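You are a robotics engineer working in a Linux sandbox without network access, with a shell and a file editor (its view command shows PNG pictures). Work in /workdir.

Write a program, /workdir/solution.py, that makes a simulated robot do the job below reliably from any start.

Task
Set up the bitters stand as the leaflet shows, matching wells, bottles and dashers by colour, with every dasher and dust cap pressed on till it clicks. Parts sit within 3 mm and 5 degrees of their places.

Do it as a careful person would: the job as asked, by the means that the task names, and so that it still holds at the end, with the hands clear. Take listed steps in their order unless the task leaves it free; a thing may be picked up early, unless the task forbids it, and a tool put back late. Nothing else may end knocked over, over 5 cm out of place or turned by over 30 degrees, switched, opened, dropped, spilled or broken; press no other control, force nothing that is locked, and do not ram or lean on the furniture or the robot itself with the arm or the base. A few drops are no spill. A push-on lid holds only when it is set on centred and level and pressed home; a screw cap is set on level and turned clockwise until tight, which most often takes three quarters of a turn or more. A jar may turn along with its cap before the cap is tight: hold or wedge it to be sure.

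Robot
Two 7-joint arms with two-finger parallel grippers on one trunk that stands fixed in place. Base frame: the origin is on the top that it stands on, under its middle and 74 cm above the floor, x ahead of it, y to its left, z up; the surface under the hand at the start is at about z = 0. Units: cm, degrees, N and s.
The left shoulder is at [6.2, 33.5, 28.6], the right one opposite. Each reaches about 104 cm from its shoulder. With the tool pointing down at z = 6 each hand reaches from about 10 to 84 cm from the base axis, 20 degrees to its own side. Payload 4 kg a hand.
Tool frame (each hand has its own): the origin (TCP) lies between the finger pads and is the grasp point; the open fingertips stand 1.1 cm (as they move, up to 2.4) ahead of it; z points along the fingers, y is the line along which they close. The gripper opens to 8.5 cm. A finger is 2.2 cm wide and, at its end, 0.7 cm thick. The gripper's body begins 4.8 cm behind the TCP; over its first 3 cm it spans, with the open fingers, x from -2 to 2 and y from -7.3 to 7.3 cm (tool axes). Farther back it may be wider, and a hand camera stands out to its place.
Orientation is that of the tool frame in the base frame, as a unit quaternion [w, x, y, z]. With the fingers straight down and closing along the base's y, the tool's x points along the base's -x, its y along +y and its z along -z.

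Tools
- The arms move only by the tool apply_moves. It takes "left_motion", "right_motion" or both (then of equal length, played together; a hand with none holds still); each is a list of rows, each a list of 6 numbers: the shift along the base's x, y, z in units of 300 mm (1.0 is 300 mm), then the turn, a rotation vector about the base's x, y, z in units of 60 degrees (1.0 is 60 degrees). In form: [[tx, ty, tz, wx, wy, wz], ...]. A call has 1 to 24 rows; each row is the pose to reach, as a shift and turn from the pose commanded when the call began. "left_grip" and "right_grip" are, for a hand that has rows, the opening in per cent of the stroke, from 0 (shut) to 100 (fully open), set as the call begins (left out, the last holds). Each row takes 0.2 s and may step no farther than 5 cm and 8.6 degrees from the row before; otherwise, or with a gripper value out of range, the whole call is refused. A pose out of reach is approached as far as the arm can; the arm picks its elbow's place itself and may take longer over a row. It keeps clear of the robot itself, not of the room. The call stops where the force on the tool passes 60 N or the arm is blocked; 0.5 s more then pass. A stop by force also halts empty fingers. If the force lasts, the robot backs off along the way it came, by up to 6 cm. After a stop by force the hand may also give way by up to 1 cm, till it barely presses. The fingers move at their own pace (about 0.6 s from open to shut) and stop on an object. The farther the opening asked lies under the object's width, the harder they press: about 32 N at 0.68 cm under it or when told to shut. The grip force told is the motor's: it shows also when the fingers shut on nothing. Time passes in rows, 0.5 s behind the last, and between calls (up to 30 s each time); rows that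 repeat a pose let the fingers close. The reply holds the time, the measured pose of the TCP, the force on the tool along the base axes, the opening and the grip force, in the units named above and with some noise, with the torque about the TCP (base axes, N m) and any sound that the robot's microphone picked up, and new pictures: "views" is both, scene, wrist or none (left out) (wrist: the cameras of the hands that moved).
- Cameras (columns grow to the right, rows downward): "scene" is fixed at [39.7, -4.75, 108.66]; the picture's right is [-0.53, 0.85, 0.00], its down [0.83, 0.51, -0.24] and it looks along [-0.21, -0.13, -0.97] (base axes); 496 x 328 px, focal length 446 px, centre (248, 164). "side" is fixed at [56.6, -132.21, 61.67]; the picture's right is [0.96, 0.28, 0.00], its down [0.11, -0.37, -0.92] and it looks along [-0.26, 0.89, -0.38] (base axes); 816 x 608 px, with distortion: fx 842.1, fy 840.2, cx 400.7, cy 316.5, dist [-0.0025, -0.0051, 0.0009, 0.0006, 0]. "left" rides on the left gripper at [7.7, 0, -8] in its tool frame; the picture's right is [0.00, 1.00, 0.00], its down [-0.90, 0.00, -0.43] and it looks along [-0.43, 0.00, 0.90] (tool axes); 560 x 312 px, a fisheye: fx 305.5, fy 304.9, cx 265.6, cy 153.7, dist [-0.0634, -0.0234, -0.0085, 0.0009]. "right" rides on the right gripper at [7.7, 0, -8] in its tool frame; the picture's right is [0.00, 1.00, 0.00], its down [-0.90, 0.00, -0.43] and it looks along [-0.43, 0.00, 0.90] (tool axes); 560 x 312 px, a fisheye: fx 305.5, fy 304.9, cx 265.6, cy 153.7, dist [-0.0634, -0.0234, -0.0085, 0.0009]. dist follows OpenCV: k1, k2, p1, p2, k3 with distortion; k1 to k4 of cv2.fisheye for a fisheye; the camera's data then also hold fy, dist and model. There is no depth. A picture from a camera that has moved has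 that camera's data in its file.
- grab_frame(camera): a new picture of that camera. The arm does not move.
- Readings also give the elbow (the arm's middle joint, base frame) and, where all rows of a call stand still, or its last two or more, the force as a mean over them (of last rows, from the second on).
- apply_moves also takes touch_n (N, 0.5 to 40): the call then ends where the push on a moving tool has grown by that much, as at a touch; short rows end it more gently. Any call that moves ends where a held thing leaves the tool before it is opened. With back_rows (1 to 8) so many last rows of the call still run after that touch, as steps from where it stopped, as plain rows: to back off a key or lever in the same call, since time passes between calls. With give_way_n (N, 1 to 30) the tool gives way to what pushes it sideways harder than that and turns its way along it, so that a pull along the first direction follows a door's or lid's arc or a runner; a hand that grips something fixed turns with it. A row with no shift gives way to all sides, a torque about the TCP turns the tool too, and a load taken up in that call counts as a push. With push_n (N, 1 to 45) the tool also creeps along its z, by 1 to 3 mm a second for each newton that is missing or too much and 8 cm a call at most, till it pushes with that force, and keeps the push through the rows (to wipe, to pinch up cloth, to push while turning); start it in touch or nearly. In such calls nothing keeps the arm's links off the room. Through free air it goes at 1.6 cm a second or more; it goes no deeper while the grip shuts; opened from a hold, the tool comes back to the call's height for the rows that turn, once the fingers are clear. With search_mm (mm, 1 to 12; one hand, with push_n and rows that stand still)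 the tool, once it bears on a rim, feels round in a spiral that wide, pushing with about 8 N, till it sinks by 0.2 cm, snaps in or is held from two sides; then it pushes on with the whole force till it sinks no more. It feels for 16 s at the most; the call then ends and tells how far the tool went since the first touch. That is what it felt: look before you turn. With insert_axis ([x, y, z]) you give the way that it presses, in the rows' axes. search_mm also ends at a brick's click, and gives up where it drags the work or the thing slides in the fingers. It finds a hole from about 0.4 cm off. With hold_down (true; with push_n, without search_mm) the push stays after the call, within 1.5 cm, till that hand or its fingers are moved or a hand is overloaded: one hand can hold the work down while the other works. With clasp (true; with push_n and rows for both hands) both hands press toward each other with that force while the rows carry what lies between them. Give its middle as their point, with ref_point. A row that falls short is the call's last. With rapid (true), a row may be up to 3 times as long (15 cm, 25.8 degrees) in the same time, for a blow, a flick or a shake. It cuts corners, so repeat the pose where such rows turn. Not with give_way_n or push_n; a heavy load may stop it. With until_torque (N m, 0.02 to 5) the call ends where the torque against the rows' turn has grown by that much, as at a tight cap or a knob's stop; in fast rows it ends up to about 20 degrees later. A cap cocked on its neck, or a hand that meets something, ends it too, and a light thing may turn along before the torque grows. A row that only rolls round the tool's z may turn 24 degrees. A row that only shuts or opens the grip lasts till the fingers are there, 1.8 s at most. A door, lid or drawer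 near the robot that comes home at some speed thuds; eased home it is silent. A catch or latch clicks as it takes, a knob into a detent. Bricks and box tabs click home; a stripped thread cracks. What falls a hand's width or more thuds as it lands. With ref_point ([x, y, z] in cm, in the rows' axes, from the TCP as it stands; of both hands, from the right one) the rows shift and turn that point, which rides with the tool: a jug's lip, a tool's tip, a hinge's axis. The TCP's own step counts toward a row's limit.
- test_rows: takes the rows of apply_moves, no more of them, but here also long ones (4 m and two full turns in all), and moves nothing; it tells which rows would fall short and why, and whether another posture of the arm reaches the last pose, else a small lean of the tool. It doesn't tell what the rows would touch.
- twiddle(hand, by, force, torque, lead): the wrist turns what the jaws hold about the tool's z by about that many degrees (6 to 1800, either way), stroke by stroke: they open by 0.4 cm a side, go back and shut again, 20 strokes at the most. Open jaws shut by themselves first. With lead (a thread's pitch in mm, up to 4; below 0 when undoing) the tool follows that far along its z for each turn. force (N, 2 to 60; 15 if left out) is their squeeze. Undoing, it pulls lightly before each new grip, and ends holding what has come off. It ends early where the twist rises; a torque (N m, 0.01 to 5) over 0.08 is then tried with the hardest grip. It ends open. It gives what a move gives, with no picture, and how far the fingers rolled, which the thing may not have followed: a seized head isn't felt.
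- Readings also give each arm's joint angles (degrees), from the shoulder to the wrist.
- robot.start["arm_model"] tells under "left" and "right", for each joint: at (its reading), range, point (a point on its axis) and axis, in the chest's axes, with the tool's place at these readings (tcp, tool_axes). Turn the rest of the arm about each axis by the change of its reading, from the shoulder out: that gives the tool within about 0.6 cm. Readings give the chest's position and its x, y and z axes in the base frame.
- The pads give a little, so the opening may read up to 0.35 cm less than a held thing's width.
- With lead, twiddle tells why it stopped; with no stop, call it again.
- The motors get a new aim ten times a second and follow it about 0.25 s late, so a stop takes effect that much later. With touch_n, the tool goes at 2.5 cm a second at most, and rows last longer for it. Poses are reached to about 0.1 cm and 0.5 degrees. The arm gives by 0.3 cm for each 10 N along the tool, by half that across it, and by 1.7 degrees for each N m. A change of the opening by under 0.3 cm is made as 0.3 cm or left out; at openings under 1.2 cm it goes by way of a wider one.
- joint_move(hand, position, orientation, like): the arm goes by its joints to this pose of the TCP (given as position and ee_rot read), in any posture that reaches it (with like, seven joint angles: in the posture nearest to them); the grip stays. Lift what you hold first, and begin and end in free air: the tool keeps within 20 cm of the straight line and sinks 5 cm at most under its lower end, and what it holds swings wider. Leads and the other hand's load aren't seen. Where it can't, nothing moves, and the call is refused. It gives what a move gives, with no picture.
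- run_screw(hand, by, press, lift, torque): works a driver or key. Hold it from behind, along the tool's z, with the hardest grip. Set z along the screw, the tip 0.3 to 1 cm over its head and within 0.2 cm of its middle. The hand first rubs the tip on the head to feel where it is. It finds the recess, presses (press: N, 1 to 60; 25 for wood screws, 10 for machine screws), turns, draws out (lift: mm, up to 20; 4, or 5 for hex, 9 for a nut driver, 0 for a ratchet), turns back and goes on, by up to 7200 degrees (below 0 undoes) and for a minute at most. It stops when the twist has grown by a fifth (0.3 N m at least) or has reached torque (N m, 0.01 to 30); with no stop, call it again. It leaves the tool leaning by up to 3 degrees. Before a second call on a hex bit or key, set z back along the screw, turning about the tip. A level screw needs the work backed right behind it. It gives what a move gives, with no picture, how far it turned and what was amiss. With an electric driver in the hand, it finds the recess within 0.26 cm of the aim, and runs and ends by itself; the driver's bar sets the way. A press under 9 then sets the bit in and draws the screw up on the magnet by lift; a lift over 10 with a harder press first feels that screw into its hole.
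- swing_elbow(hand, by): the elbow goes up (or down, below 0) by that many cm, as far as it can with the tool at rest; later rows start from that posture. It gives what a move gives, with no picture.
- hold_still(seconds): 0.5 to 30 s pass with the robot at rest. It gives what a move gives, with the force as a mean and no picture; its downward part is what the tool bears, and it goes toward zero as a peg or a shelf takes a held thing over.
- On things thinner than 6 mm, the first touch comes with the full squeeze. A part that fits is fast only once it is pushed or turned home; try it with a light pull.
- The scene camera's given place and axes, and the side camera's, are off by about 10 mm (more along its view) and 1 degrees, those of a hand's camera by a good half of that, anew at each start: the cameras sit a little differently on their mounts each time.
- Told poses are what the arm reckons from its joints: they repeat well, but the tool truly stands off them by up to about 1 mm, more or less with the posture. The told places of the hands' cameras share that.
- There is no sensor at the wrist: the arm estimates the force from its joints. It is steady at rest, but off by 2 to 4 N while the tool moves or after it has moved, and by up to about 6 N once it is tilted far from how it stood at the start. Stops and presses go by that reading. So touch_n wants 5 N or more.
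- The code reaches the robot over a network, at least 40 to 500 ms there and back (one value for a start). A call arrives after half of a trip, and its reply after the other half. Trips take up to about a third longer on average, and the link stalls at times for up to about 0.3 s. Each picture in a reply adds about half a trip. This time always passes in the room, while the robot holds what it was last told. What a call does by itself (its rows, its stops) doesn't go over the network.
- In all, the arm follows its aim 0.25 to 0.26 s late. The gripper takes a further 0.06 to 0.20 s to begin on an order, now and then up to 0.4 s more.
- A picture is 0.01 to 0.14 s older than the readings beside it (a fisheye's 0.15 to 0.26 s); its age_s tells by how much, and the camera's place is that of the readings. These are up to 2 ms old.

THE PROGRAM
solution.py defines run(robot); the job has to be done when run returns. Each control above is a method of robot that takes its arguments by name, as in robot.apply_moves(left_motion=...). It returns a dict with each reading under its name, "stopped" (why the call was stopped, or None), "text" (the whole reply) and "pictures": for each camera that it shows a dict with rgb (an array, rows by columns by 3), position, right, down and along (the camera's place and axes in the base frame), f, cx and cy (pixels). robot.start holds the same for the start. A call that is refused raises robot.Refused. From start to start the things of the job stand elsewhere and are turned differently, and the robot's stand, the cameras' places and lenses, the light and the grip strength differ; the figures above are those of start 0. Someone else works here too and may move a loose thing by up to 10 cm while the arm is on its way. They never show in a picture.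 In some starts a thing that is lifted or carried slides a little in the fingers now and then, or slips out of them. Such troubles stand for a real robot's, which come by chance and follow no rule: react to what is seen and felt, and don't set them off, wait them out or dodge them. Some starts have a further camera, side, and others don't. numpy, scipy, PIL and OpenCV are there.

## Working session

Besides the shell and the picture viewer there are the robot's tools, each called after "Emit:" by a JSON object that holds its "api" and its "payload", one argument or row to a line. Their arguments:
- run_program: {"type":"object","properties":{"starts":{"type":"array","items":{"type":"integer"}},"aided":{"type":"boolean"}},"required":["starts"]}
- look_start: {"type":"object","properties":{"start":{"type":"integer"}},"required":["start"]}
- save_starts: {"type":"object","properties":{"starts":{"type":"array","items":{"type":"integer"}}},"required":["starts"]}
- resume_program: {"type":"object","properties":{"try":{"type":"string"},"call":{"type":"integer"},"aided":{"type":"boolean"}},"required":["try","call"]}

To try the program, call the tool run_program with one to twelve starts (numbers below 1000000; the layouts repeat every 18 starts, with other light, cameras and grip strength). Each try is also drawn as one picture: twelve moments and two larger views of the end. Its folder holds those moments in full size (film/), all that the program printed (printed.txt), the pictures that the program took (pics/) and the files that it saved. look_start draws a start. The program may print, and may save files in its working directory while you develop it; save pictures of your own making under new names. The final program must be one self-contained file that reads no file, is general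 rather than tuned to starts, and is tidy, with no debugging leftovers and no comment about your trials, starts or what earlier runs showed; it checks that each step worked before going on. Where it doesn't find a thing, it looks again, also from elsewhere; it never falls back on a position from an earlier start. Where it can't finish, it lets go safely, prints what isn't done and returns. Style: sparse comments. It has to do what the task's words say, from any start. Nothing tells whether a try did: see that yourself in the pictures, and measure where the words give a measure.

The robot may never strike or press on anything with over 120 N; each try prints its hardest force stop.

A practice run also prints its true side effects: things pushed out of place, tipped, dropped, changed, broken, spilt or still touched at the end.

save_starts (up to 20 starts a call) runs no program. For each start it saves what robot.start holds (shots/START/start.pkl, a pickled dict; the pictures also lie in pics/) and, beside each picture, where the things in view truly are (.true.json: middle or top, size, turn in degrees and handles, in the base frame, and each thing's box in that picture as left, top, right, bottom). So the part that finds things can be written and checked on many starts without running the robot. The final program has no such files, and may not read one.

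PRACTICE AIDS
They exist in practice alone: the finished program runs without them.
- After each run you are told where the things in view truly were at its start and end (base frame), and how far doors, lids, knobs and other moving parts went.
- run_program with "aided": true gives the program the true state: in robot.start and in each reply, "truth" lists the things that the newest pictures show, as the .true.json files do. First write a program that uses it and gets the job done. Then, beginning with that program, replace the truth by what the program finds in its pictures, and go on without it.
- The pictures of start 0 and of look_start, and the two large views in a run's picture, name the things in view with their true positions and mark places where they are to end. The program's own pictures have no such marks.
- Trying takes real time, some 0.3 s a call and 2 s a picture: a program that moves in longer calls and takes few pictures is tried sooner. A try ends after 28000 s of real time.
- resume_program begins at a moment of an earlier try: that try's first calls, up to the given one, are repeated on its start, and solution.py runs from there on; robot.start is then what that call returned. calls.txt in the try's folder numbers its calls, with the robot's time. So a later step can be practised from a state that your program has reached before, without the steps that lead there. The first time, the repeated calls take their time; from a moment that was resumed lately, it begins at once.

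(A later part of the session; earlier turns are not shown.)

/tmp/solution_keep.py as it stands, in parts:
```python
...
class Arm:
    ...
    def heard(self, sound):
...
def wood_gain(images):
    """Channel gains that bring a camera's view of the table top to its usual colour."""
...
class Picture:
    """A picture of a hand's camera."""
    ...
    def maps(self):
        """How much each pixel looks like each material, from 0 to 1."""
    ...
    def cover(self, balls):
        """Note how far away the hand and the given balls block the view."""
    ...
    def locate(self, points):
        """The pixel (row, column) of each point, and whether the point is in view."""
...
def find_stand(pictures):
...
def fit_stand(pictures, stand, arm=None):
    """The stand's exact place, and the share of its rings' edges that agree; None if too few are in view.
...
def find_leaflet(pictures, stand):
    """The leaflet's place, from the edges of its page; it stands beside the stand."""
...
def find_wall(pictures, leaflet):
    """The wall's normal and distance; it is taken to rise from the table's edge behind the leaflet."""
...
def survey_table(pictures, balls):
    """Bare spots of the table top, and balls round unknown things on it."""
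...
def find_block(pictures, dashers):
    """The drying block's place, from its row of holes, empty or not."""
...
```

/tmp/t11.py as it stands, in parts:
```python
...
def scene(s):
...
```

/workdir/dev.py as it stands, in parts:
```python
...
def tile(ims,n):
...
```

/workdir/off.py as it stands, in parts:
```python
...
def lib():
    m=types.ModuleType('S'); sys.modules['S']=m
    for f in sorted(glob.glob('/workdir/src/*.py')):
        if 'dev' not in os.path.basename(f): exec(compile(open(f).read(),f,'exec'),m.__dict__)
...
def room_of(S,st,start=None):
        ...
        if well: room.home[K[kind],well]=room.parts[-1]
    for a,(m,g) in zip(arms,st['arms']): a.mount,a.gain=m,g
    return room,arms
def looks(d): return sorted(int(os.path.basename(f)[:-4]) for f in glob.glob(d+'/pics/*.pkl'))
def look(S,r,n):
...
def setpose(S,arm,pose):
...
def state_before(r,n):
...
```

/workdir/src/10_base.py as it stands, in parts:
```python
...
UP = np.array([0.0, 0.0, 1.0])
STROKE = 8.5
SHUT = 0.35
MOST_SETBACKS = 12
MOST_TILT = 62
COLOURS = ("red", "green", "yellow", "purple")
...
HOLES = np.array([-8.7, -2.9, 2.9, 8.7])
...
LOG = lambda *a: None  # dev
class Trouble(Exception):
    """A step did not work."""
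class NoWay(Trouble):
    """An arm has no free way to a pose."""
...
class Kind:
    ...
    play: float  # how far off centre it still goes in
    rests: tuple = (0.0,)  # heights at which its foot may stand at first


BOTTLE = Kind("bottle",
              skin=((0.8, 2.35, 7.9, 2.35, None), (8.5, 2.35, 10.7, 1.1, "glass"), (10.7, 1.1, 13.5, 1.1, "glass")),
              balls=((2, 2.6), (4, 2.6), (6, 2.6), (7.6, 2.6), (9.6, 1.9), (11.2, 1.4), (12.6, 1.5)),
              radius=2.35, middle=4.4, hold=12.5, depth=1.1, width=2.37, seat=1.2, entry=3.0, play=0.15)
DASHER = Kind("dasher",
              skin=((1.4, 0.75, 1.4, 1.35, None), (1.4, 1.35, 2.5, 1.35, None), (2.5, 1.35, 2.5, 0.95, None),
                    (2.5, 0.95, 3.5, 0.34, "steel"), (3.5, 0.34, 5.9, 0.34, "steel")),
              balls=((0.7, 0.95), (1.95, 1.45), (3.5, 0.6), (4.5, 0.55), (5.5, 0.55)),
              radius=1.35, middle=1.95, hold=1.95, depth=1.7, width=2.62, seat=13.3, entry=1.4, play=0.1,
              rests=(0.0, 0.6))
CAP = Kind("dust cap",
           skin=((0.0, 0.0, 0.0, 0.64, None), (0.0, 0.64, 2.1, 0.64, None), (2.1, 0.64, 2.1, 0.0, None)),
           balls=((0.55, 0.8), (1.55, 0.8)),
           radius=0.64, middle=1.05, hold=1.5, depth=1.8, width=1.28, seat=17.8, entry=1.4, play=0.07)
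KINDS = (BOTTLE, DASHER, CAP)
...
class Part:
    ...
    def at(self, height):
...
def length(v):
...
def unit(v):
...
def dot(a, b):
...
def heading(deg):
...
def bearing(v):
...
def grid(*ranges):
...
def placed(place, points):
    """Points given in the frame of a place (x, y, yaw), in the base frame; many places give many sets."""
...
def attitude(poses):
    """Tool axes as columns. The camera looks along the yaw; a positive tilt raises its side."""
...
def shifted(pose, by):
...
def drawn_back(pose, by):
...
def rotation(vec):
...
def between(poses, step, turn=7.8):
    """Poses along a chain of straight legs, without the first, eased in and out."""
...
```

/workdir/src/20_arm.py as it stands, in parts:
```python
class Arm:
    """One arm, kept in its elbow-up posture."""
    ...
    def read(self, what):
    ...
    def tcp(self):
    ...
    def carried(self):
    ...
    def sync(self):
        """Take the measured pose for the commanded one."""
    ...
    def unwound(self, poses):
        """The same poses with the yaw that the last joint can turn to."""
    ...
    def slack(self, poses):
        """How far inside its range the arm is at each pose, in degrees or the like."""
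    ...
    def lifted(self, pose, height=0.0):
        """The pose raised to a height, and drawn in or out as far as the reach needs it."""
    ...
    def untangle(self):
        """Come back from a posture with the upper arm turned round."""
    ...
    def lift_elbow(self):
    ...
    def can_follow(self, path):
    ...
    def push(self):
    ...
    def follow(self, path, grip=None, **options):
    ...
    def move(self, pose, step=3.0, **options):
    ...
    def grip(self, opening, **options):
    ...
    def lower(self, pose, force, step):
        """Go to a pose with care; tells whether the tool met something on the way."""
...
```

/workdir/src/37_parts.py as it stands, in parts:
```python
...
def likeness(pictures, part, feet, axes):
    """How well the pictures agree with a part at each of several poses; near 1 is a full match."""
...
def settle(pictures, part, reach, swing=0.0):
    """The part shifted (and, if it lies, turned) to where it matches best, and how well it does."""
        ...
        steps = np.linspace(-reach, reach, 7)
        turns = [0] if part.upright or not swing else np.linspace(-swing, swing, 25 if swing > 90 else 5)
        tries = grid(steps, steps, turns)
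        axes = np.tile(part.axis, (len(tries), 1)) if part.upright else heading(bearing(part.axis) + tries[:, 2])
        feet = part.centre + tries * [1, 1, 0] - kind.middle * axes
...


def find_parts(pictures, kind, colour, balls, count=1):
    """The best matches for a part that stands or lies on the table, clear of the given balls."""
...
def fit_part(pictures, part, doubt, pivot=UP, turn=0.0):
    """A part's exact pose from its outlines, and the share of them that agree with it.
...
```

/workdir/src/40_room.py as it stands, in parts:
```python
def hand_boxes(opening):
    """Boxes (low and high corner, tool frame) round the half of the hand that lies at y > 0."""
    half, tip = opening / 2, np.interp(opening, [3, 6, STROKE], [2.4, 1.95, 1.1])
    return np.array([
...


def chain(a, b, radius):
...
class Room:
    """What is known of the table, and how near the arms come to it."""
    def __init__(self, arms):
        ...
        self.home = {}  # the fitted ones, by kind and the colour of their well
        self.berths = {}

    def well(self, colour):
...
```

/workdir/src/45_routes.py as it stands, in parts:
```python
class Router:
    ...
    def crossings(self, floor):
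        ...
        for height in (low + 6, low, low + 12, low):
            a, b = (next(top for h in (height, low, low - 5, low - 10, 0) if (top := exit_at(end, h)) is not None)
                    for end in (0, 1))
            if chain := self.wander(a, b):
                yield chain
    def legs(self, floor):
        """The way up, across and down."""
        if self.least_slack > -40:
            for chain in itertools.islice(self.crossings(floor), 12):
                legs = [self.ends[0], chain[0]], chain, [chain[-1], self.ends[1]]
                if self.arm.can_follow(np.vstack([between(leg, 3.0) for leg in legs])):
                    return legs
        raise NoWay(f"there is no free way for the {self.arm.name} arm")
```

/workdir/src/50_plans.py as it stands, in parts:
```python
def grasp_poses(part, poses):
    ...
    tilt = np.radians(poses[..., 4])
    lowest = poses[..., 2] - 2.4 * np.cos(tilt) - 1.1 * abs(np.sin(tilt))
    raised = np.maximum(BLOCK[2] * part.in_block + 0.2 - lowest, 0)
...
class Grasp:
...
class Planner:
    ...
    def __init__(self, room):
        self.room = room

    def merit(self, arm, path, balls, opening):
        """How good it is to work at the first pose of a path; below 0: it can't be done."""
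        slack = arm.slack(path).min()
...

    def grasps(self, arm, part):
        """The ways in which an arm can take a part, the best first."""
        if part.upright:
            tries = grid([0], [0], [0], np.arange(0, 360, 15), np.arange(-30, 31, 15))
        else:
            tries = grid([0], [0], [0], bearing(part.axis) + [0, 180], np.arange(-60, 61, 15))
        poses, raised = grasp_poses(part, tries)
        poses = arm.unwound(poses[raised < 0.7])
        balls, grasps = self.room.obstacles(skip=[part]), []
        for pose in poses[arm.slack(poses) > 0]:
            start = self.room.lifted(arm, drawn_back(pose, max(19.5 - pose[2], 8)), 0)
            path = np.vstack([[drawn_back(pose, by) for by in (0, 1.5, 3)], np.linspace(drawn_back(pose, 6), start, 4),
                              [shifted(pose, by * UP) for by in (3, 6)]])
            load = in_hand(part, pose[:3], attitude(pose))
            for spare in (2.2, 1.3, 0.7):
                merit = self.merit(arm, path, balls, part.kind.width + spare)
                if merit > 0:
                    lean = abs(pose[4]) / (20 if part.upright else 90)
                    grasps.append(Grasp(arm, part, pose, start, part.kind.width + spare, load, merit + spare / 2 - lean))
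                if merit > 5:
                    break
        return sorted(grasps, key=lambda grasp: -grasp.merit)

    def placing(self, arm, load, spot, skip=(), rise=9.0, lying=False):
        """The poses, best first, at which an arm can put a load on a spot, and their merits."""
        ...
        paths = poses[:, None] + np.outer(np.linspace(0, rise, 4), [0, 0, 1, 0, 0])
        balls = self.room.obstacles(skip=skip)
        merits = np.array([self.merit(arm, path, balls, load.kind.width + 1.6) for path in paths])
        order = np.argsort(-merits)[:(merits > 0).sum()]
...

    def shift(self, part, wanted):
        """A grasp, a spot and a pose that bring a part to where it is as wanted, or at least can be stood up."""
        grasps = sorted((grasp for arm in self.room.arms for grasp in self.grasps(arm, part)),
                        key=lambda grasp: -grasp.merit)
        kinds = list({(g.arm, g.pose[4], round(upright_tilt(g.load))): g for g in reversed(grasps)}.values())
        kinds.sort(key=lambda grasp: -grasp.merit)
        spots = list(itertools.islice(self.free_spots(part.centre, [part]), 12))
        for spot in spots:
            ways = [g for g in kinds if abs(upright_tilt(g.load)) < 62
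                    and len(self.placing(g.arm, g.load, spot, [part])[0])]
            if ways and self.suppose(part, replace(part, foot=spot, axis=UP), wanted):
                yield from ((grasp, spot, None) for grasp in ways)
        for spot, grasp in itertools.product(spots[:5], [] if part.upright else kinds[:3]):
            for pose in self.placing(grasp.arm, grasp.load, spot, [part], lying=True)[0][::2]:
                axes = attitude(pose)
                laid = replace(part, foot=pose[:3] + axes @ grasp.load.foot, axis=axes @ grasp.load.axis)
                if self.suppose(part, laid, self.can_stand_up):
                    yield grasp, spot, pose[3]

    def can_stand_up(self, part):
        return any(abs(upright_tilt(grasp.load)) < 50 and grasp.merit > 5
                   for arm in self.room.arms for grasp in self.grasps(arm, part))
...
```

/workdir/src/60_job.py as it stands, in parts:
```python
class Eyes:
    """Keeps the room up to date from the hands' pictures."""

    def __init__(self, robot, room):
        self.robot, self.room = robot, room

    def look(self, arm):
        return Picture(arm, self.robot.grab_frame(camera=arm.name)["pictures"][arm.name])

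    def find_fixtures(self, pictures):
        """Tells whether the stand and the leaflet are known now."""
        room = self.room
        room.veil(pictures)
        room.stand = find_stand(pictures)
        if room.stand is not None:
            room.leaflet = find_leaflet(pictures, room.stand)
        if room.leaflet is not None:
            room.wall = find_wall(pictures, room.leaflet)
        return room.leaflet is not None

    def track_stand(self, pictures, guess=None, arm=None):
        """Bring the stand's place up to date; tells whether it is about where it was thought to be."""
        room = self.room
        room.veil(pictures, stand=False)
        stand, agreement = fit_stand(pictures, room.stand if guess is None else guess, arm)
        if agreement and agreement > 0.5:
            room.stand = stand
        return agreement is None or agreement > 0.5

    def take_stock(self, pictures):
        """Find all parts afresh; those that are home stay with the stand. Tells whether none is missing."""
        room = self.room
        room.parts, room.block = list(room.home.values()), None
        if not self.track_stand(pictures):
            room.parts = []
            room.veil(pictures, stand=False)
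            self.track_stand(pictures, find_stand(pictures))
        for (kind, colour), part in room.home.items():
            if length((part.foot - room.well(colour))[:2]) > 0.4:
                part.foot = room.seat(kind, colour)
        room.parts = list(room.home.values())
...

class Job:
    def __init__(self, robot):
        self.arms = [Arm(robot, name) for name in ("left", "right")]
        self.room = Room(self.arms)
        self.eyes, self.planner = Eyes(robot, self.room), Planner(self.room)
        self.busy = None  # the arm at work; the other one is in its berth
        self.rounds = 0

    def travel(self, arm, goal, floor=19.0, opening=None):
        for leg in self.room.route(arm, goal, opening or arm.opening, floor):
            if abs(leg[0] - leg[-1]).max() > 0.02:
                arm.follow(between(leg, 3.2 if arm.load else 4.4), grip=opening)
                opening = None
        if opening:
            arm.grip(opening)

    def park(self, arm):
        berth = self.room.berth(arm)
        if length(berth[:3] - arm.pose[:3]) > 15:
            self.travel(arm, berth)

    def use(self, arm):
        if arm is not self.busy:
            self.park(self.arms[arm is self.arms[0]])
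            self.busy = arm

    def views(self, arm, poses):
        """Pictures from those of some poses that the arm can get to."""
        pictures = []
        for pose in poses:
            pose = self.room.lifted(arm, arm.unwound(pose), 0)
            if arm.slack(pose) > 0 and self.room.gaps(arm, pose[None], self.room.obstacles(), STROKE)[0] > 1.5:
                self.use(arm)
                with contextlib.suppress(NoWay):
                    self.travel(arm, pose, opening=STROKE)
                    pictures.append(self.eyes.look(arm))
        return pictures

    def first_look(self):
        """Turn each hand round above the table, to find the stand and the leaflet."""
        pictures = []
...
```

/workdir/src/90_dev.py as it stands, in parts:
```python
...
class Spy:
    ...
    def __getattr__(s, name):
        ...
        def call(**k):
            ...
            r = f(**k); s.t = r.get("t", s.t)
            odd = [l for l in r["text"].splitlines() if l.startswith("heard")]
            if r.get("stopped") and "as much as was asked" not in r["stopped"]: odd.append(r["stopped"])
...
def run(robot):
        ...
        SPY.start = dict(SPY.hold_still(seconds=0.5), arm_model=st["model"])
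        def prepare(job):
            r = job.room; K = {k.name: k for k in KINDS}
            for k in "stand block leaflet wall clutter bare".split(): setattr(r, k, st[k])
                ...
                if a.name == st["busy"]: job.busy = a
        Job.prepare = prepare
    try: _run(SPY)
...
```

```bash
cd /workdir && cat > /tmp/e2.py <<'EOF'
import sys; sys.path.insert(0,'/workdir')
from sub import *
f='src/45_routes.py'
sub(f,'''            a, b = (next(top for h in (height, low, low - 5, low - 10, 0) if (top := exit_at(end, h)) is not None)
                    for end in (0, 1))
''','''            a, b = (next((top for h in (height, low, low - 5, low - 10) if (top := exit_at(end, h)) is not None),
                         self.ends[end]) for end in (0, 1))
''')
between(f,"        if self.least_slack > -40","        raise NoWay",'''        for chain in itertools.islice(self.crossings(floor), 12):
            legs = [self.ends[0], chain[0]], chain, [chain[-1], self.ends[1]]
            if self.arm.can_follow(np.vstack([between(leg, 3.0) for leg in legs])):
                return legs
''')
f='src/50_plans.py'
sub(f,'''        self.room = room

''','''        self.room = room
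        self.tried = []  # grasps that were used before

''')
between(f,"    def grasps(self","    def placing(self",'''    def grasps(self, arm, part):
        """The ways in which an arm can take a part, the best first."""
        yaws = bearing(part.axis) + [0, 180] if part.lying else np.arange(0, 360, 15)
        most = 30 if part.upright else 60
        poses, raised = grasp_poses(part, grid([0], [0], [0], yaws, np.arange(-most, most + 1, 15)))
        poses = arm.unwound(poses[raised < (0.85 if part.kind is CAP else 0.7)])
        balls, grasps = self.room.obstacles(arm, [part]), []
        for pose in poses[arm.slack(poses) > 0]:
            level = pose if part.lying else np.r_[pose[:4], min(pose[4], 0)]  # keeps the part's side in view
            start = arm.lifted(drawn_back(level, max(19.5 - pose[2], 8)))
            path = np.vstack([[drawn_back(pose, by) for by in (0, 1.5, 3)], np.linspace(drawn_back(pose, 6), start, 4),
                              [shifted(pose, by * UP) for by in (3, 6)]])
            load = in_hand(part, pose[:3], attitude(pose))
            cost = max(pose[4] / 10, -pose[4] / 20) if part.upright else abs(pose[4]) / 90
            cost += sum(1.5 for old in self.tried if old.arm is arm and (abs(old.pose - pose) < [2, 2, 2, 35, 5]).all())
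            for spare in (2.2, 1.3, 0.7):
                merit = self.merit(arm, path, balls, part.kind.width + spare)
                if merit > 0:
                    grasps.append(Grasp(arm, part, pose, start, part.kind.width + spare, load, merit + spare / 2 - cost))
                if merit > 5:
                    break
        return sorted(grasps, key=lambda grasp: -grasp.merit)

''')
sub(f,"        balls = self.room.obstacles(skip=skip)\n        merits = np.array","        balls = self.room.obstacles(arm, skip)\n        merits = np.array")
between(f,"    def shift(self","    def can_stand_up",'''    def shift(self, part, wanted):
        """Grasps, spots and yaws (for laying it) that bring a part to where it is as wanted, or can be stood up."""
        grasps = sorted((grasp for arm in self.room.arms for grasp in self.grasps(arm, part)),
                        key=lambda grasp: -grasp.merit)
        kinds = list({(g.arm, g.pose[4], round(upright_tilt(g.load))): g for g in reversed(grasps)}.values())
        kinds.sort(key=lambda grasp: -grasp.merit)
        spots = list(itertools.islice(self.free_spots(part.centre, [part]), 12))
        for spot in spots:
            ways = [g for g in kinds if abs(upright_tilt(g.load)) < MOST_TILT
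                    and len(self.placing(g.arm, g.load, spot, [part])[0]) > 2]
            if ways and self.suppose(part, replace(part, foot=spot, axis=UP), wanted):
                yield from ((grasp, spot, None) for grasp in ways)
        kinds = [g for g in kinds if not part.upright and abs(abs(upright_tilt(g.load)) - 90) < MOST_TILT]
        for spot, grasp in itertools.product(spots[:5], kinds[:3]):
            for pose in self.placing(grasp.arm, grasp.load, spot, [part], lying=True)[0][::2]:
                axes = attitude(pose)
                laid = replace(part, foot=pose[:3] + axes @ grasp.load.foot, axis=axes @ grasp.load.axis)
                if self.suppose(part, laid, self.can_stand_up):
                    yield grasp, spot, pose[3]

''')
sub('src/40_room.py','''        self.berths = {}
''','''        self.unpressed = []  # those of them that have not clicked yet
        self.berths = {}
''')
sub('src/37_parts.py',"turns = [0] if part.upright or not swing else","turns = [0] if not part.lying or not swing else")
sub('src/37_parts.py',"axes = np.tile(part.axis, (len(tries), 1)) if part.upright else heading(bearing(part.axis) + tries[:, 2])","axes = heading(bearing(part.axis) + tries[:, 2]) if part.lying else np.tile(part.axis, (len(tries), 1))")
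sub('src/10_base.py',"MOST_SETBACKS = 12","MOST_SETBACKS = 5  # in a row")

open('/workdir/src/55_eyes.py','w').write('''class Eyes:
    """Keeps the room up to date from the hands' pictures."""

    def __init__(self, robot, room):
        self.robot, self.room = robot, room

    def look(self, arm):
        return Picture(arm, self.robot.grab_frame(camera=arm.name)["pictures"][arm.name])

    def find_fixtures(self, pictures):
        """Tells whether the stand and the leaflet are known now."""
        room = self.room
        room.veil(pictures)
        room.stand = find_stand(pictures)
        room.leaflet = None if room.stand is None else find_leaflet(pictures, room.stand)
        if room.leaflet is not None:
            room.wall = find_wall(pictures, room.leaflet)
            room.settle_arms()
        return room.leaflet is not None

    def track_stand(self, pictures, guess=None, arm=None):
        """Bring the stand's place up to date; tells whether it is about where it was thought to be."""
        room = self.room
        room.veil(pictures, stand=False)
        stand, agreement = fit_stand(pictures, room.stand if guess is None else guess, arm)
        if agreement and agreement > 0.5:
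            room.stand = stand
            for (kind, colour), part in room.home.items():
                if length((part.foot - room.well(colour))[:2]) > 0.4:
                    part.foot = room.seat(kind, colour)
        return agreement is None or agreement > 0.5

    def score(self, pictures, part):
        self.room.veil(pictures, [part])
        return likeness(pictures, part, part.foot[None], part.axis[None])[0]

    def check_stand(self, pictures):
        """Bring the record of what sits on the stand in line with the pictures; tells whether it was right."""
        room, before = self.room, dict(self.room.home)
        for colour in COLOURS:
            for part in room.stack(colour)[::-1]:
                LOG("check", part, round(self.score(pictures, part), 2))  # dev
                if self.score(pictures, part) > 0.6 * part.kind.match:
                    break
                room.parts.remove(room.home.pop((part.kind, colour)))
            for kind in KINDS[len(room.stack(colour)):]:
                part = Part(kind, "black" if kind is CAP else colour, room.seat(kind, colour))
                LOG("check empty", part, round(self.score(pictures, part), 2))  # dev
                if self.score(pictures, part) < part.kind.match:
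                    break
                room.parts.append(part)
                room.home[kind, colour] = part
                room.unpressed += [] if kind is BOTTLE else [part]
        room.unpressed = [part for part in room.unpressed if part in room.home.values()]
        return room.home == before

    def take_stock(self, pictures):
        """Find all parts afresh; tells whether none is missing."""
        room = self.room
        room.parts, room.block = list(room.home.values()), None
        if not self.track_stand(pictures):
            room.parts = []
            room.veil(pictures, stand=False)
            self.track_stand(pictures, find_stand(pictures))
            room.parts = list(room.home.values())
        self.check_stand(pictures)
        for kind in (BOTTLE, DASHER):
            balls = room.veil(pictures)
            for colour in room.wanting(kind):
                room.parts += find_parts(pictures, kind, colour, balls)
        room.veil(pictures)
        dashers = [part for part in room.loose(DASHER) if part.upright]
        room.block = find_block(pictures, [part for part in dashers if part.in_block])
        for part in dashers if room.block is not None else ():
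            off = length((placed(room.block, np.outer(HOLES, [1, 0, 0])) - part.foot)[:, :2]).min()
            part.foot[2] = DASHER.rests[int(off < 1.5)]
            room.veil(pictures, [part])
            part.foot = fit_part(pictures, part, [0.3, 0.3, 0.01])[0].foot
        room.parts += find_parts(pictures, CAP, "black", room.veil(pictures), len(room.wanting(CAP)))
        room.bare, room.clutter = survey_table(pictures, room.veil(pictures))
        LOG("stock", len(room.parts), *(f"\\n    {p} {p.foot.round(1)} {p.axis.round(1)}" for p in room.loose()))  # dev
        return len(room.parts) == len(KINDS) * len(COLOURS)

    def track(self, pictures, part, reach=0.0):
        """Bring a part's place up to date; tells whether it is still about there."""
        found, score = part, self.score(pictures, part)
        if reach:
            found, score = settle(pictures, part, reach, 8)
        doubt = [0.3, 0.3, 0.06] if reach else [0.15, 0.15, 0.08]
        fitted, agreement = fit_part(pictures, found, doubt, UP, 4 * part.lying)
        LOG("track", part, (fitted.foot - part.foot).round(2), round(score, 2), round(agreement, 2))  # dev
        if score < 0.3 and agreement < 0.5:
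            return False
        found = fitted if agreement > 0.3 else found
        part.foot, part.axis = found.foot, found.axis
        return True

    def check_load(self, picture):
        """Bring the place of a part in the fingers up to date; it may have slid or swung there."""
        arm, part = picture.arm, picture.arm.carried()
        pivot, hold = arm.axes[:, 1], part.at(part.kind.hold)
        picture.cover(np.zeros((0, 4)))
        found, agreement = fit_part([picture], part, [0.08, 0.08, 0.08], pivot, 1.0)
        best = agreement + 0.1
        for slide, swing in grid(np.arange(0, 1.3, 0.3), np.arange(-12, 13, 6)) if agreement < 0.5 else ():
            turn = rotation(swing * pivot)
            moved = replace(part, foot=hold + turn @ (part.foot - hold) - slide * UP, axis=turn @ part.axis)
            moved, share = fit_part([picture], moved, [0.08, 0.08, 0.15], pivot, 3.0)
            if share - 0.05 * slide - abs(swing) / 200 > best:
                found, agreement, best = moved, share, share - 0.05 * slide - abs(swing) / 200
        load = in_hand(found, arm.tcp, arm.axes)
        LOG("load", (load.foot - arm.load.foot).round(2), round(upright_tilt(load) - upright_tilt(arm.load), 1), round(agreement, 2), arm.opening)  # dev
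        if agreement > 0.3:
            arm.load = load

    def is_bare(self, picture, spot):
        self.room.veil([picture])
        index, seen = picture.locate(spot + grid(np.arange(-3, 3.1, 0.5), np.arange(-3, 3.1, 0.5), [0]))
        return (picture.maps["wood"][index][seen] < 0.2).sum() < 0.3 * seen.sum() + 5
''')
f='src/10_base.py'
sub(f,'''    rests: tuple''','''    match: float  # how well it matches its model at the least when it is home
    rests: tuple''')
sub(f,"entry=3.0, play=0.15)","entry=3.0, play=0.15, match=0.3)")
sub(f,"entry=1.4, play=0.1,\n              rests","entry=1.4, play=0.1,\n              match=0.5, rests")
sub(f,"play=0.07)","play=0.07, match=0.55)")

open('/workdir/src/60_job.py','w').write('''class Job:
    def __init__(self, robot):
        self.arms = [Arm(robot, name) for name in ("left", "right")]
        self.room = Room(self.arms)
        self.eyes, self.planner = Eyes(robot, self.room), Planner(self.room)
        self.busy = None  # the arm at work; the other one is in its berth
        self.calibrated = False
        self.rounds = 0

    def travel(self, arm, goal, floor=19.0, opening=None):
        width = arm.opening if opening is None else opening
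        for leg in Router(self.room, arm, goal, width).legs(floor):
            if np.ptp(leg, axis=0).max() > 0.02:
                arm.follow(between(leg, 3.2 if arm.load else 4.4), grip=opening)
                opening = None
        if opening is not None:
            arm.grip(opening)

    def park(self, arm):
        if length(self.room.berths[arm][:3] - arm.pose[:3]) > 5:
            with contextlib.suppress(NoWay):
                self.travel(arm, self.room.berths[arm])

    def use(self, arm):
        self.park(self.arms[arm is self.arms[0]])
        self.busy = arm

    def views(self, arm, poses):
        """Pictures from those of some poses that the arm can get to."""
        pictures = []
        for pose in poses:
            pose = arm.lifted(arm.unwound(pose))
            if arm.slack(pose) > 0 and self.room.gaps(arm, pose[None], self.room.obstacles(arm), STROKE)[0] > 1.5:
                self.use(arm)
                with contextlib.suppress(NoWay):
                    self.travel(arm, pose, opening=STROKE)
                    pictures.append(self.eyes.look(arm))
        return pictures

    def first_look(self):
        """Turn each hand round above the table, to find the stand and the leaflet."""
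        pictures = [self.eyes.look(arm) for arm in self.arms]
        for arm in self.arms:
            arm.move(arm.lifted(shifted(arm.pose, [-6 * (0 < self.rounds < 3), 0, 0]), 37))
            arm.untangle()
        for tilt, turns in ((0, [45, 135, 225, 315]), (15, [90, 180, 270])):
            for arm in self.arms:
                azimuth = arm.azimuth(arm.pose)
                for turn in turns[::1 if arm.pose[3] - azimuth < 180 else -1]:
                    arm.move(np.r_[arm.pose[:3], azimuth + turn, tilt])
                    pictures.append(self.eyes.look(arm))
                arm.gain = wood_gain([p.data["rgb"] for p in pictures if p.arm is arm])
            if self.eyes.find_fixtures(pictures):
                return pictures
        self.rounds += 1
        raise Trouble("the stand and its leaflet are not to be seen")

    def over_stand(self, arm, shots):
        stand = self.room.stand
        azimuth = bearing(np.r_[stand[:2], 0] - arm.shoulder)
        return [np.r_[placed(stand, [[along, 0, height]])[0], azimuth + turn, 0] for along, height, turn in shots]

    def over_table(self, arm, spread=(1, 1)):
        """Poses that show the arm's side of the table, other ones each time."""
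        side = np.sign(arm.shoulder[1])
        shift = [5 * np.sin(self.rounds * 2.0), 8 * np.sin(self.rounds * 1.3), 0, 50 * self.rounds, 0]
        poses = np.array([(52, 20, 36, 200, 0), (38, 24, 34, 180, 0), (38, 28, 32, 270, 0), (28, 6, 30, 120, 0)])
        return (poses + shift) * [spread[0], spread[1] * side, 1, side, 1]

    def calibrate(self, pictures):
        """Fit each hand's camera to the stand's rings, seen from all round."""
        shots = [(0, 24, 40), (5, 18, 110), (-5, 24, 180), (-5, 18, 250), (5, 24, 320)]
        for arm in self.arms[::-1]:
            pictures += self.views(arm, [*self.over_table(arm), *self.over_stand(arm, shots)])
            if not self.eyes.track_stand([p for p in pictures if p.arm is arm], arm=arm):
                raise Trouble(f"the {arm.name} camera cannot be fitted to the stand")
        self.calibrated = True
        return pictures

    def survey(self, pictures):
        """Look round, farther afield each time, till all parts are found."""
        for spread in ((1, 1), (1.2, 1.9), (0.6, 0.5)):
            if pictures and self.eyes.take_stock(pictures):
                return
            self.rounds += 1
            for arm in sorted(self.arms, key=lambda arm: arm is not self.busy):
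                over_stand = self.over_stand(arm, [(0, 27, 90 + 70 * self.rounds)])
                pictures += self.views(arm, [*self.over_table(arm, spread), *over_stand])
        self.eyes.take_stock(pictures)

    def approach(self, grasps):
        """Go to the start of the first of some grasps that the arm has a way to."""
        for grasp in grasps[:30:5]:
            self.planner.tried.append(grasp)
            self.use(grasp.arm)
            with contextlib.suppress(NoWay):
                self.travel(grasp.arm, grasp.start, opening=grasp.opening)
                if grasp.arm.can_follow(between([grasp.start, drawn_back(grasp.pose, 6), grasp.pose], 3.0)):
                    return grasp
        raise Trouble(f"there is no way to the {grasps[0].part}")

    def pick(self, grasps):
        """Take a part up; gives the arm that has it."""
        grasp = self.approach(grasps)
        arm, part = grasp.arm, grasp.part
        LOG("pick", part, arm.name, grasp.pose.round(1), round(grasp.opening, 1), round(grasp.merit, 1))  # dev
        pictures = [self.eyes.look(arm)]
        if not self.eyes.track(pictures, part, 0.9):
            raise Trouble(f"the {part} is no longer where it was")

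        def aim():
            turn = (bearing(part.axis) - grasp.pose[3] + 90) % 180 - 90 if part.lying else 0
            return grasp_poses(part, grasp.pose + [0, 0, 0, turn, 0])[0]

        above = 0.7 * (part.balls()[:, 2].max() - aim()[2]) + 4.5
        arm.move(drawn_back(aim(), max(above, 3)))
        if arm.lower(aim(), 9, 0.45):
            raise Trouble(f"the fingers met something on their way to the {part}")
        pictures.append(self.eyes.look(arm))
        if not self.eyes.track(pictures, part):
            raise Trouble(f"the {part} is not between the fingers")
        if abs(aim() - arm.pose)[:3].max() > 0.08:
            arm.move(aim(), 0.3)
        load = in_hand(part, arm.tcp, arm.axes)
        arm.grip(0, pressing=True)
        LOG("grip", arm.opening, arm.read("gripper_force"), load.foot.round(2))  # dev
        if abs(arm.opening - part.kind.width) > 0.25:
            arm.grip(grasp.opening, pressing=True)
            raise Trouble(f"the fingers did not close on the {part}")
        arm.load = replace(load, foot=load.foot * [1, 0, 1], axis=unit(load.axis * [1, 0, 1]))
        self.room.parts.remove(part)
        arm.move(shifted(arm.pose, 2.5 * UP), 1.0)
        return arm

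    def carry(self, arm, poses, rise):
        """Bring the load over the first of some poses that the arm has a way to."""
        for pose in poses[:12:2]:
            with contextlib.suppress(NoWay):
                self.travel(arm, shifted(pose, rise * UP), floor=0)
                if arm.can_follow(between([arm.pose, pose], 3.0)):
                    return pose
        raise NoWay(f"there is no way to carry the {arm.load}")

    def release(self, arm):
        """Open the fingers and draw them off the part."""
        part, arm.load = arm.carried(), None
        self.room.parts.append(part)
        arm.grip(part.kind.width + 1.6, pressing=True)
        arm.move(drawn_back(arm.pose, 6 if part.kind is DASHER else 4), 1.5)
        return part

    def set_down(self, arm, spot, yaw=None):
        """Stand the load on a spot, or lay it there with the tool at a yaw."""
        lying = yaw is not None
        poses = self.planner.placing(arm, arm.load, spot, lying=lying)[0]
        if lying:
            poses = poses[np.argsort(abs((poses[:, 3] - yaw + 180) % 360 - 180))]
        yaw = self.carry(arm, poses, 3)[3]
        picture = self.eyes.look(arm)
        self.eyes.check_load(picture)
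        if not self.eyes.is_bare(picture, spot):
            raise NoWay(f"the spot for the {arm.load} is not free")
        pose = set_poses(arm.load, spot, yaw, lying)[0]
        arm.move(shifted(pose, 0.8 * UP), 1.0)
        if not arm.lower(shifted(pose, -1.0 * UP), 5, 0.08):
            raise Trouble(f"the {arm.load} did not come to rest")
        LOG("set down", arm.tcp[2] - pose[2], arm.push())  # dev
        arm.move(shifted(arm.pose, 0.02 * UP), pressing=True)
        part = self.release(arm)
        part.axis = unit(part.axis * [1, 1, 0]) if lying else UP
        part.foot[2] = part.kind.radius * lying

    def put_away(self, arm):
        """Set the load down wherever there is room."""
        ways = [None, arm.pose[3]] if abs(upright_tilt(arm.load)) < MOST_TILT else [arm.pose[3]]
        for yaw, spot in itertools.product(ways, itertools.islice(self.planner.free_spots(arm.tcp), 8)):
            with contextlib.suppress(NoWay):
                return self.set_down(arm, spot, yaw)
        raise Trouble(f"there is no room for the {arm.load}")

    def target(self, pictures, kind, colour):
        """Where a part's foot is to go, from a look at what takes it."""
        under = self.room.stack(colour)[-1:]
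        if not any(self.eyes.track(pictures, part) for part in under) and not self.eyes.track_stand(pictures):
            raise Trouble("the stand is no longer where it was")
        return np.r_[under[0].foot[:2], kind.seat] if under else self.room.seat(kind, colour)

    def insert(self, arm, colour):
        """Bring the load to its seat, press it home and let go."""
        room, kind = self.room, arm.load.kind
        poses = self.planner.placing(arm, arm.load, room.seat(kind, colour), room.stack(colour))[0]
        yaw = self.carry(arm, poses, kind.entry + 5.5)[3]
        pictures = []
        for rise in (0.6, 0.4):
            pictures.append(self.eyes.look(arm))
            self.eyes.check_load(pictures[-1])
            pose = set_poses(arm.load, self.target(pictures, kind, colour), yaw)[0]
            arm.move(shifted(pose, (kind.entry + rise) * UP), 1.5)
        arm.clicks = 0
        self.feel_in(arm, pose)
        clicked = kind is BOTTLE or self.press(arm, (20, 23, 26))
        arm.move(shifted(arm.pose, 0.025 * max(arm.push(), 0) * UP), pressing=True)
        room.home[kind, colour] = part = self.release(arm)
        room.unpressed += [] if clicked else [part]
        part.foot[2], part.axis = kind.seat, UP
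        if not self.eyes.track([self.eyes.look(arm)], part):
            raise Trouble(f"the {part} does not show in its seat")

    def feel_in(self, arm, pose):
        """Lower the load into its seat; where it lands on the rim, try round about."""
        kind = arm.load.kind
        rings = [r * 1.3 * kind.play * heading(pose[3] + np.arange(0, 360, 60 / r)) for r in (1, 2, 3)]
        for hop in np.vstack([0 * UP, *rings]):
            aim = shifted(pose, hop)
            if hop.any():
                arm.move(shifted(arm.pose, 0.35 * UP), pressing=True)
                arm.move(np.r_[aim[:2], arm.pose[2:]])
            touched = arm.lower(shifted(aim, -1.2 * UP), 6, 0.11)
            LOG("feel", hop[:2].round(2), "dz", round(arm.tcp[2] - pose[2], 2), arm.read("contact_force"), (arm.tcp - aim[:3])[:2].round(2))  # dev
            if not touched:
                break
            if arm.tcp[2] - pose[2] < 0.45 * kind.entry:
                return
        arm.move(shifted(pose, (kind.entry + 2) * UP), 1.0)
        raise Trouble(f"the {arm.load} did not go in")

    def press(self, arm, forces):
        """Push down with one force after the other, till it clicks; tells whether it did."""
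        for force in forces:
            if not arm.clicks:
                start = np.r_[arm.pose[:2], arm.aim[2], arm.pose[3:]]
                goal = shifted(start, -(0.08 + 0.035 * max(force - arm.push(), 0)) * UP)
                arm.follow(np.linspace(start, goal, 6)[1:], pressing=True)
                LOG("press", force, arm.read("contact_force"), arm.tcp[2], arm.clicks)  # dev
        return arm.clicks > 0

    def press_home(self, part):
        """Press on the top of a part that sits loose in its seat, with the shut fingertips."""
        below_tips = replace(part, foot=(FINGERTIP + part.kind.height) * UP, axis=-UP)
        stack = [other for other in self.room.parts if length((other.foot - part.foot)[:2]) < 1]
        for arm in sorted(self.arms, key=lambda arm: arm is not self.busy):
            for pose in self.planner.placing(arm, below_tips, part.foot, stack)[0][:1]:
                self.use(arm)
                self.travel(arm, shifted(pose, 4 * UP), opening=3.0)
                self.eyes.track([self.eyes.look(arm)], part)
                pose[:2] = part.foot[:2]
                arm.move(shifted(pose, 1.2 * UP), 0.5, grip=0)
                arm.clicks = 0
                touched = arm.lower(shifted(pose, -0.6 * UP), 7, 0.12)
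                clicked = touched and self.press(arm, (22, 28, 34))
                arm.move(shifted(pose, 3 * UP), 1.0)
                if not touched:
                    raise Trouble(f"the {part} is not there to be pressed")
                if not clicked:
                    print(f"The {part} was pressed firmly, but no click was heard.")
                return self.room.unpressed.remove(part)
        raise Trouble(f"the {part} is out of reach")

    def shift(self, part, wanted):
        """Move a part to a free spot, if there is a way to."""
        for grasp, spot, yaw in self.planner.shift(part, wanted):
            LOG("shift", part, spot, yaw)  # dev
            self.set_down(self.pick([grasp]), spot, yaw)
            return True
        return False

    def fittings(self, part, colour):
        return self.planner.fittings(part, self.room.seat(part.kind, colour), self.room.stack(colour), self.busy)

    def step(self, kind):
        """Fit one part of a kind, or else make way for that."""
        room = self.room
        pairs = [(part, room.wanting(kind)[0] if kind is CAP else part.colour) for part in room.loose(kind)]
        if not pairs:
            raise Trouble(f"a {kind.name} is missing")
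        ways = [(grasps, colour) for part, colour in pairs if (grasps := self.fittings(part, colour))]
        if ways:
            grasps, colour = max(ways, key=lambda way: way[0][0].merit)
            if grasps[0].merit > 5 or len(ways) == len(pairs):
                return self.insert(self.pick(grasps), colour)
        for part, colour in pairs:
            if self.shift(part, lambda moved: self.fittings(moved, colour)):
                return
        for other in room.loose():
            if any(0 < length(other.centre - part.centre) < 12 for part, _ in pairs) and self.shift(other, bool):
                return
        raise Trouble(f"no {kind.name} is within reach")

    def recover(self):
        """Put down what is in the fingers and take the hands up."""
        for arm in self.arms:
            arm.reply = arm.robot.hold_still(seconds=1)
            arm.sync()
            arm.lift_elbow()
            if arm.load and arm.opening > SHUT:
                self.put_away(arm)
            arm.load = None
            if arm.pose[2] < 19:
                arm.move(drawn_back(arm.pose, 5), 1.5, pressing=True)

    def prepare(self):
        if self.calibrated:
            self.recover()
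        self.survey([] if self.calibrated else self.calibrate(self.first_look()))

    def assemble(self):
        room = self.room
        while room.unpressed or any(map(room.wanting, KINDS)):
            if room.unpressed:
                self.press_home(room.unpressed[0])
            else:
                self.step(next(filter(room.wanting, KINDS)))
        pictures = self.views(self.busy, self.over_stand(self.busy, [(0, 30, 90), (0, 30, 180), (0, 30, 270)]))
        if pictures and not (self.eyes.track_stand(pictures) and self.eyes.check_stand(pictures)):
            raise Trouble("the stand does not look as it should")

    def work(self):
        setbacks = most = 0
        while setbacks < MOST_SETBACKS:
            try:
                self.prepare()
                return self.assemble()
            except Trouble as trouble:
                print(f"Setback: {trouble}.")
                setbacks = 1 if len(self.room.home) > most else setbacks + 1
                most = max(most, len(self.room.home))
                for arm in self.arms:
                    arm.sync()

    def finish(self):
        """Let go, get the hands clear and tell what is left to do."""
        for arm in self.arms if self.calibrated else ():
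            with contextlib.suppress(Trouble):
                if arm.load:
                    self.recover()
            with contextlib.suppress(Trouble):
                if arm.load:
                    arm.lower(np.r_[arm.pose[:2], FINGERTIP, arm.pose[3:]], 6, 0.4)
                    self.release(arm)
                self.park(arm)
        for kind in KINDS:
            for colour in self.room.wanting(kind):
                print(f"Not done: the {kind.name} for the {colour} well.")
        for part in self.room.unpressed:
            print(f"Not done: the {part} is not pressed home.")


def run(robot):
    job = Job(robot)
    job.work()
    job.finish()
''')
sub('src/10_base.py',"SHUT = 0.35\n","SHUT = 0.35  # an opening under this holds nothing\nFINGERTIP = 2.4  # how far the shut fingertips stand ahead of the TCP\n")
sub('src/10_base.py','''    rests: tuple = (0.0,)  # heights at which its foot may stand at first
''','''    rests: tuple = (0.0,)  # heights at which its foot may stand at first

    @property
    def height(self):
        return self.skin[-1][2]
''')
sub('src/50_plans.py',"lowest = poses[..., 2] - 2.4 *","lowest = poses[..., 2] - FINGERTIP *")
sub('src/40_room.py',"[2.4, 1.95, 1.1]","[FINGERTIP, 1.95, 1.1]")
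sub('src/90_dev.py','''        def prepare(job):
            r = job.room;''','''        _prepare = Job.prepare
        def prepare(job):
            if job.calibrated: return _prepare(job)
            job.calibrated = True
            r = job.room;''')
sub('src/90_dev.py','''        Job.prepare = prepare''','''            r.settle_arms()
        Job.prepare = prepare''')
sub('src/90_dev.py','''odd = [l for l in r["text"].splitlines() if l.startswith("heard")]''','''odd = [l for l in r["text"].splitlines() if l.startswith("heard") or "leant" in l]
            if name == "apply_moves" and JOB.room.wall is not None:
                for a in JOB.arms:
                    d = JOB.room.wall[1] - np.dot(r[a.name + "_elbow"], JOB.room.wall[0])
                    if d < 3 and a.name + "_motion" in k: LOG("elbow near wall", a.name, r[a.name + "_elbow"], round(d, 1))''')
sub('off.py',"    for a,(m,g) in zip(arms,st['arms']): a.mount,a.gain=m,g\n","    for a,(m,g) in zip(arms,st['arms']): a.mount,a.gain=m,g\n    if room.wall is not None: room.settle_arms()\n")
EOF
python3 /tmp/e2.py && python3 build.py && cat > /tmp/a8.py <<'EOF'
import sys; sys.path.insert(0,'/workdir')
from off import *
S=lib()
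def show(tag,room,arm,goal,op,floor):
    t=time.time()
    try: legs=S.Router(room,arm,goal,op).legs(floor); print(tag,'t%.1f'%(time.time()-t),len(legs[1]),np.array(legs[1]).round().tolist() if len(legs[1])<13 else 'arc')
    except S.NoWay: print(tag,'NOWAY t%.1f'%(time.time()-t))
for s,n,who,pose,name,spot in [(42,291,0,[9.4,-.6,3.4,180,-30],'purple dasher',None),(49,156,1,[15.4,28,13.6,135,-15],'yellow bottle',None),(51,192,1,[7.6,23.3,13.6,120,-15],'yellow bottle',None),(43,352,1,[18.2,4.8,2.8,255.1,-30],'yellow dasher',[18,4,0])]:
    room,arms=room_of(S,state_before(f'022_start{s}',n)); arm=arms[who]; setpose(S,arms[1-who],room.berths[arms[1-who]]); setpose(S,arm,pose)
    part=[p for p in room.parts if str(p)==name][0]; arm.load=S.in_hand(part,arm.tcp,arm.axes); room.parts.remove(part); setpose(S,arm,S.shifted(arm.pose,2.5*S.UP))
    pl=S.Planner(room)
    poses=pl.placing(arm,arm.load,np.array(spot,float))[0] if spot else pl.placing(arm,arm.load,room.seat(part.kind,part.colour),room.stack(part.colour))[0]
    show(s,room,arm,S.shifted(poses[0],(3 if spot else part.kind.entry+5.5)*S.UP),part.kind.width,0)
sys.path.insert(0,'/tmp'); import t11
S=t11.S
rng=np.random.default_rng(1)
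for s in (18,28,35,32,20):
    room,arms=t11.scene(s); room.settle_arms(); print(s,[room.berths[a].round() for a in arms],[a.stride for a in arms])
    for who in (0,1):
        arm=arms[who]; setpose(S,arms[1-who],room.berths[arms[1-who]]); n=bad=w=0; t=time.time()
        while n<12:
            p=arm.unwound([rng.uniform(15,70),rng.uniform(-40,40),rng.uniform(19,36),rng.uniform(0,360),rng.choice([-30,0,0,30])])
            if arm.slack(p)<0 or room.gaps(arm,p[None],room.obstacles(arm),8.5)[0]<0.5: continue
            n+=1
            for a,b in ((p,room.berths[arm]),(room.berths[arm],p)):
                setpose(S,arm,a)
                try: w+=len(S.Router(room,arm,b,8.5).legs(19)[1]) not in (2,13)
                except S.NoWay: bad+=1; print('   noway',a.round(),b.round())
        print('  ',arm.name,'noway',bad,'wander',w,'t%.0f'%(time.time()-t))
EOF
python3 /tmp/a8.py
```

```text
42 t0.1 2 [[20.0, -1.0, 24.0, 180.0, -30.0], [38.0, -1.0, 24.0, 180.0, -30.0]]
49 t0.2 2 [[18.0, 25.0, 30.0, 135.0, -15.0], [41.0, 0.0, 30.0, 135.0, -15.0]]
51 t0.2 2 [[10.0, 20.0, 30.0, 120.0, -15.0], [40.0, -10.0, 30.0, 120.0, -15.0]]Traceback (most recent call last):
  File "/tmp/a8.py", line 13, in <module>
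    show(s,room,arm,S.shifted(poses[0],(3 if spot else part.kind.entry+5.5)*S.UP),part.kind.width,0)
                              ~~~~~^^^
IndexError: index 0 is out of bounds for axis 0 with size 0
```

```bash
cd /workdir && sed -i "s/^    show(s,room,arm,S.shifted/    if len(poses): show(s,room,arm,S.shifted/" /tmp/a8.py && python3 /tmp/a8.py
```

```text
42 t0.0 2 [[20.0, -1.0, 24.0, 180.0, -30.0], [38.0, -1.0, 24.0, 180.0, -30.0]]
49 t0.1 2 [[18.0, 25.0, 30.0, 135.0, -15.0], [41.0, 0.0, 30.0, 135.0, -15.0]]
51 t0.2 2 [[10.0, 20.0, 30.0, 120.0, -15.0], [40.0, -10.0, 30.0, 120.0, -15.0]]
18 [array([ 57.,  -9.,  77., 140.,  80.]), array([   6., -100.,   77.,   90.,   80.])] [40, 150]
   left noway 0 wander 0 t1
   right noway 0 wander 0 t1
28 [array([ 68.,  11.,  77., 160.,  80.]), array([   6., -100.,   77.,   90.,   80.])] [40, 150]
   left noway 0 wander 0 t5
   right noway 0 wander 0 t1
35 [array([ 71.,  22.,  77., 170.,  80.]), array([   6., -100.,   77.,   90.,   80.])] [40, 150]
   left noway 0 wander 0 t4
   right noway 0 wander 0 t1
32 [array([  6., 100.,  77., 270.,  80.]), array([   6., -100.,   77.,   90.,   80.])] [150, 150]
   left noway 0 wander 4 t4
   right noway 0 wander 0 t2
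20 [array([  6., 100.,  77., 270.,  80.]), array([   6., -100.,   77.,   90.,   80.])] [150, 150]
   left noway 0 wander 0 t3
   right noway 0 wander 2 t3
```

```bash
cd /workdir && sed -i 's/    return room,arms$/    room.settle_arms(); return room,arms/' /tmp/t11.py && (python3 /tmp/t11.py > /tmp/t11.out 2>&1 &) ; cat > /tmp/a10.py <<'EOF'
import sys; sys.path.insert(0,'/workdir')
from off import *
S=lib(); S.LOG=lambda *a:print('   ',*a) if a[0]=='track' else None
for s,n,xy,reach in [(37,324,(43.8,-22),.9),(49,281,(22.9,-34.1),.9),(53,510,(71.7,9.6),.9),(48,293,(27,-21),0),(38,134,(24.3,15.7),0)]:
    p,room=look(S,f'022_start{s}',n); part=min(room.loose(),key=lambda q:S.length(q.foot[:2]-xy)); print(s,S.Eyes(None,room).track([p],part,reach))
import re
for d in sorted(glob.glob('runs/022_*')):
    r=os.path.basename(d); L=looks(d); log=open(d+'/log.txt').read()
    ends=[int(m) for m in re.findall(r'\[(\d+) \d+s\] block',log)]+[int(m) for m in re.findall(r'\[(\d+) \d+s\] inspect',log)[:1]]
    marks=[0]+[int(m) for m in re.findall(r'\[(\d+) \d+s\] (?:PRINT Setback|press|feel)',log)]
    for e in ends[1:]:
        a=max(m for m in marks if m<e); X=[look(S,r,n) for n in L if a<n<=e]; P=[x[0] for x in X]; room=X[-1][1]; room.parts=list(room.home.values()); eyes=S.Eyes(None,room); out=[]
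        for c in S.COLOURS:
            st=room.stack(c)
            if st: out.append(f'{st[-1].kind.name[:3]}+{eyes.score(P,st[-1]):.2f}')
            for k in S.KINDS[len(st):][:1]: out.append(f'{k.name[:3]}-{eyes.score(P,S.Part(k,"black" if k is S.CAP else c,room.seat(k,c))):.2f}')
        print(r[-2:],e,len(P),' '.join(out))
EOF
python3 /tmp/a10.py; sleep 200; cat /tmp/t11.out
```

```text
    track black dust cap [0.03 0.03 0.  ] 0.83 0.95
37 True
    track yellow dasher [ 0.02 -0.16 -0.  ] 0.67 0.95
49 True
    track black dust cap [-0.01 -0.07  0.  ] 0.81 0.95
53 True
    track green dasher [-0.28 -0.26 -0.06] 0.45 0.68
48 True
    track purple bottle [ 0.13 -0.12  0.05] 0.06 0.78
38 True
37 360 10 dus+0.83 dus+0.84 das+0.70 dus-0.12 das+0.82 dus-0.16
37 416 3 dus+0.76 dus+0.86 dus+0.80 dus+0.88
38 170 10 bot+0.43 das-0.01 bot+0.41 das--0.03 bot--0.30 bot--0.26
40 389 10 dus+0.69 dus+0.85 dus+0.76 das+0.83 dus-0.25
40 427 3 dus+0.78 dus+0.72 dus+0.67 dus+0.23
42 146 10 bot--0.28 bot+0.50 das-0.05 bot--0.26 bot--0.15
42 339 9 das+0.80 dus-0.20 das+0.69 dus-0.36 das+0.78 dus-0.16 bot+0.56 das-0.03
42 464 3 dus+0.83 dus+0.74 dus+0.67 dus+0.87
43 128 10 bot--0.22 bot--0.20 bot--0.25 bot--0.19
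43 227 8 bot+0.48 das--0.01 bot--0.38 bot+0.50 das-0.00 bot+0.48 das--0.00
48 149 10 bot--0.24 bot+0.50 das-0.03 bot--0.35 bot--0.30
48 326 8 bot+0.49 das-0.04 bot+0.31 das--0.03 das+0.74 dus-0.16 das+0.83 dus-0.21
48 541 3 dus+0.80 dus+0.73 dus+0.78 dus+0.84
49 208 11 bot+0.44 das-0.04 bot+0.45 das-0.06 bot--0.28 bot+0.51 das--0.00
49 313 8 das+0.73 dus-0.19 bot+0.35 das-0.01 bot+0.48 das-0.04 das+0.73 dus-0.30
49 486 7 dus+0.77 dus+0.75 dus+0.57 das+0.67 dus-0.41
49 518 3 dus+0.75 dus+0.68 dus+0.51 dus+0.83
51 169 10 bot--0.23 bot+0.55 das-0.03 bot--0.32 bot+0.49 das--0.03
51 238 9 bot+0.42 das--0.00 bot+0.41 das-0.02 bot--0.27 bot+0.57 das--0.01
51 463 3 dus+0.69 dus+0.82 dus+0.81 dus+0.78
53 302 9 bot+0.61 das-0.02 bot+0.57 das--0.03 das+0.69 dus-0.07 bot+0.45 das--0.00
53 323 15 bot+0.59 das-0.02 bot+0.54 das--0.01 das+0.73 dus-0.05 bot+0.50 das-0.00
```

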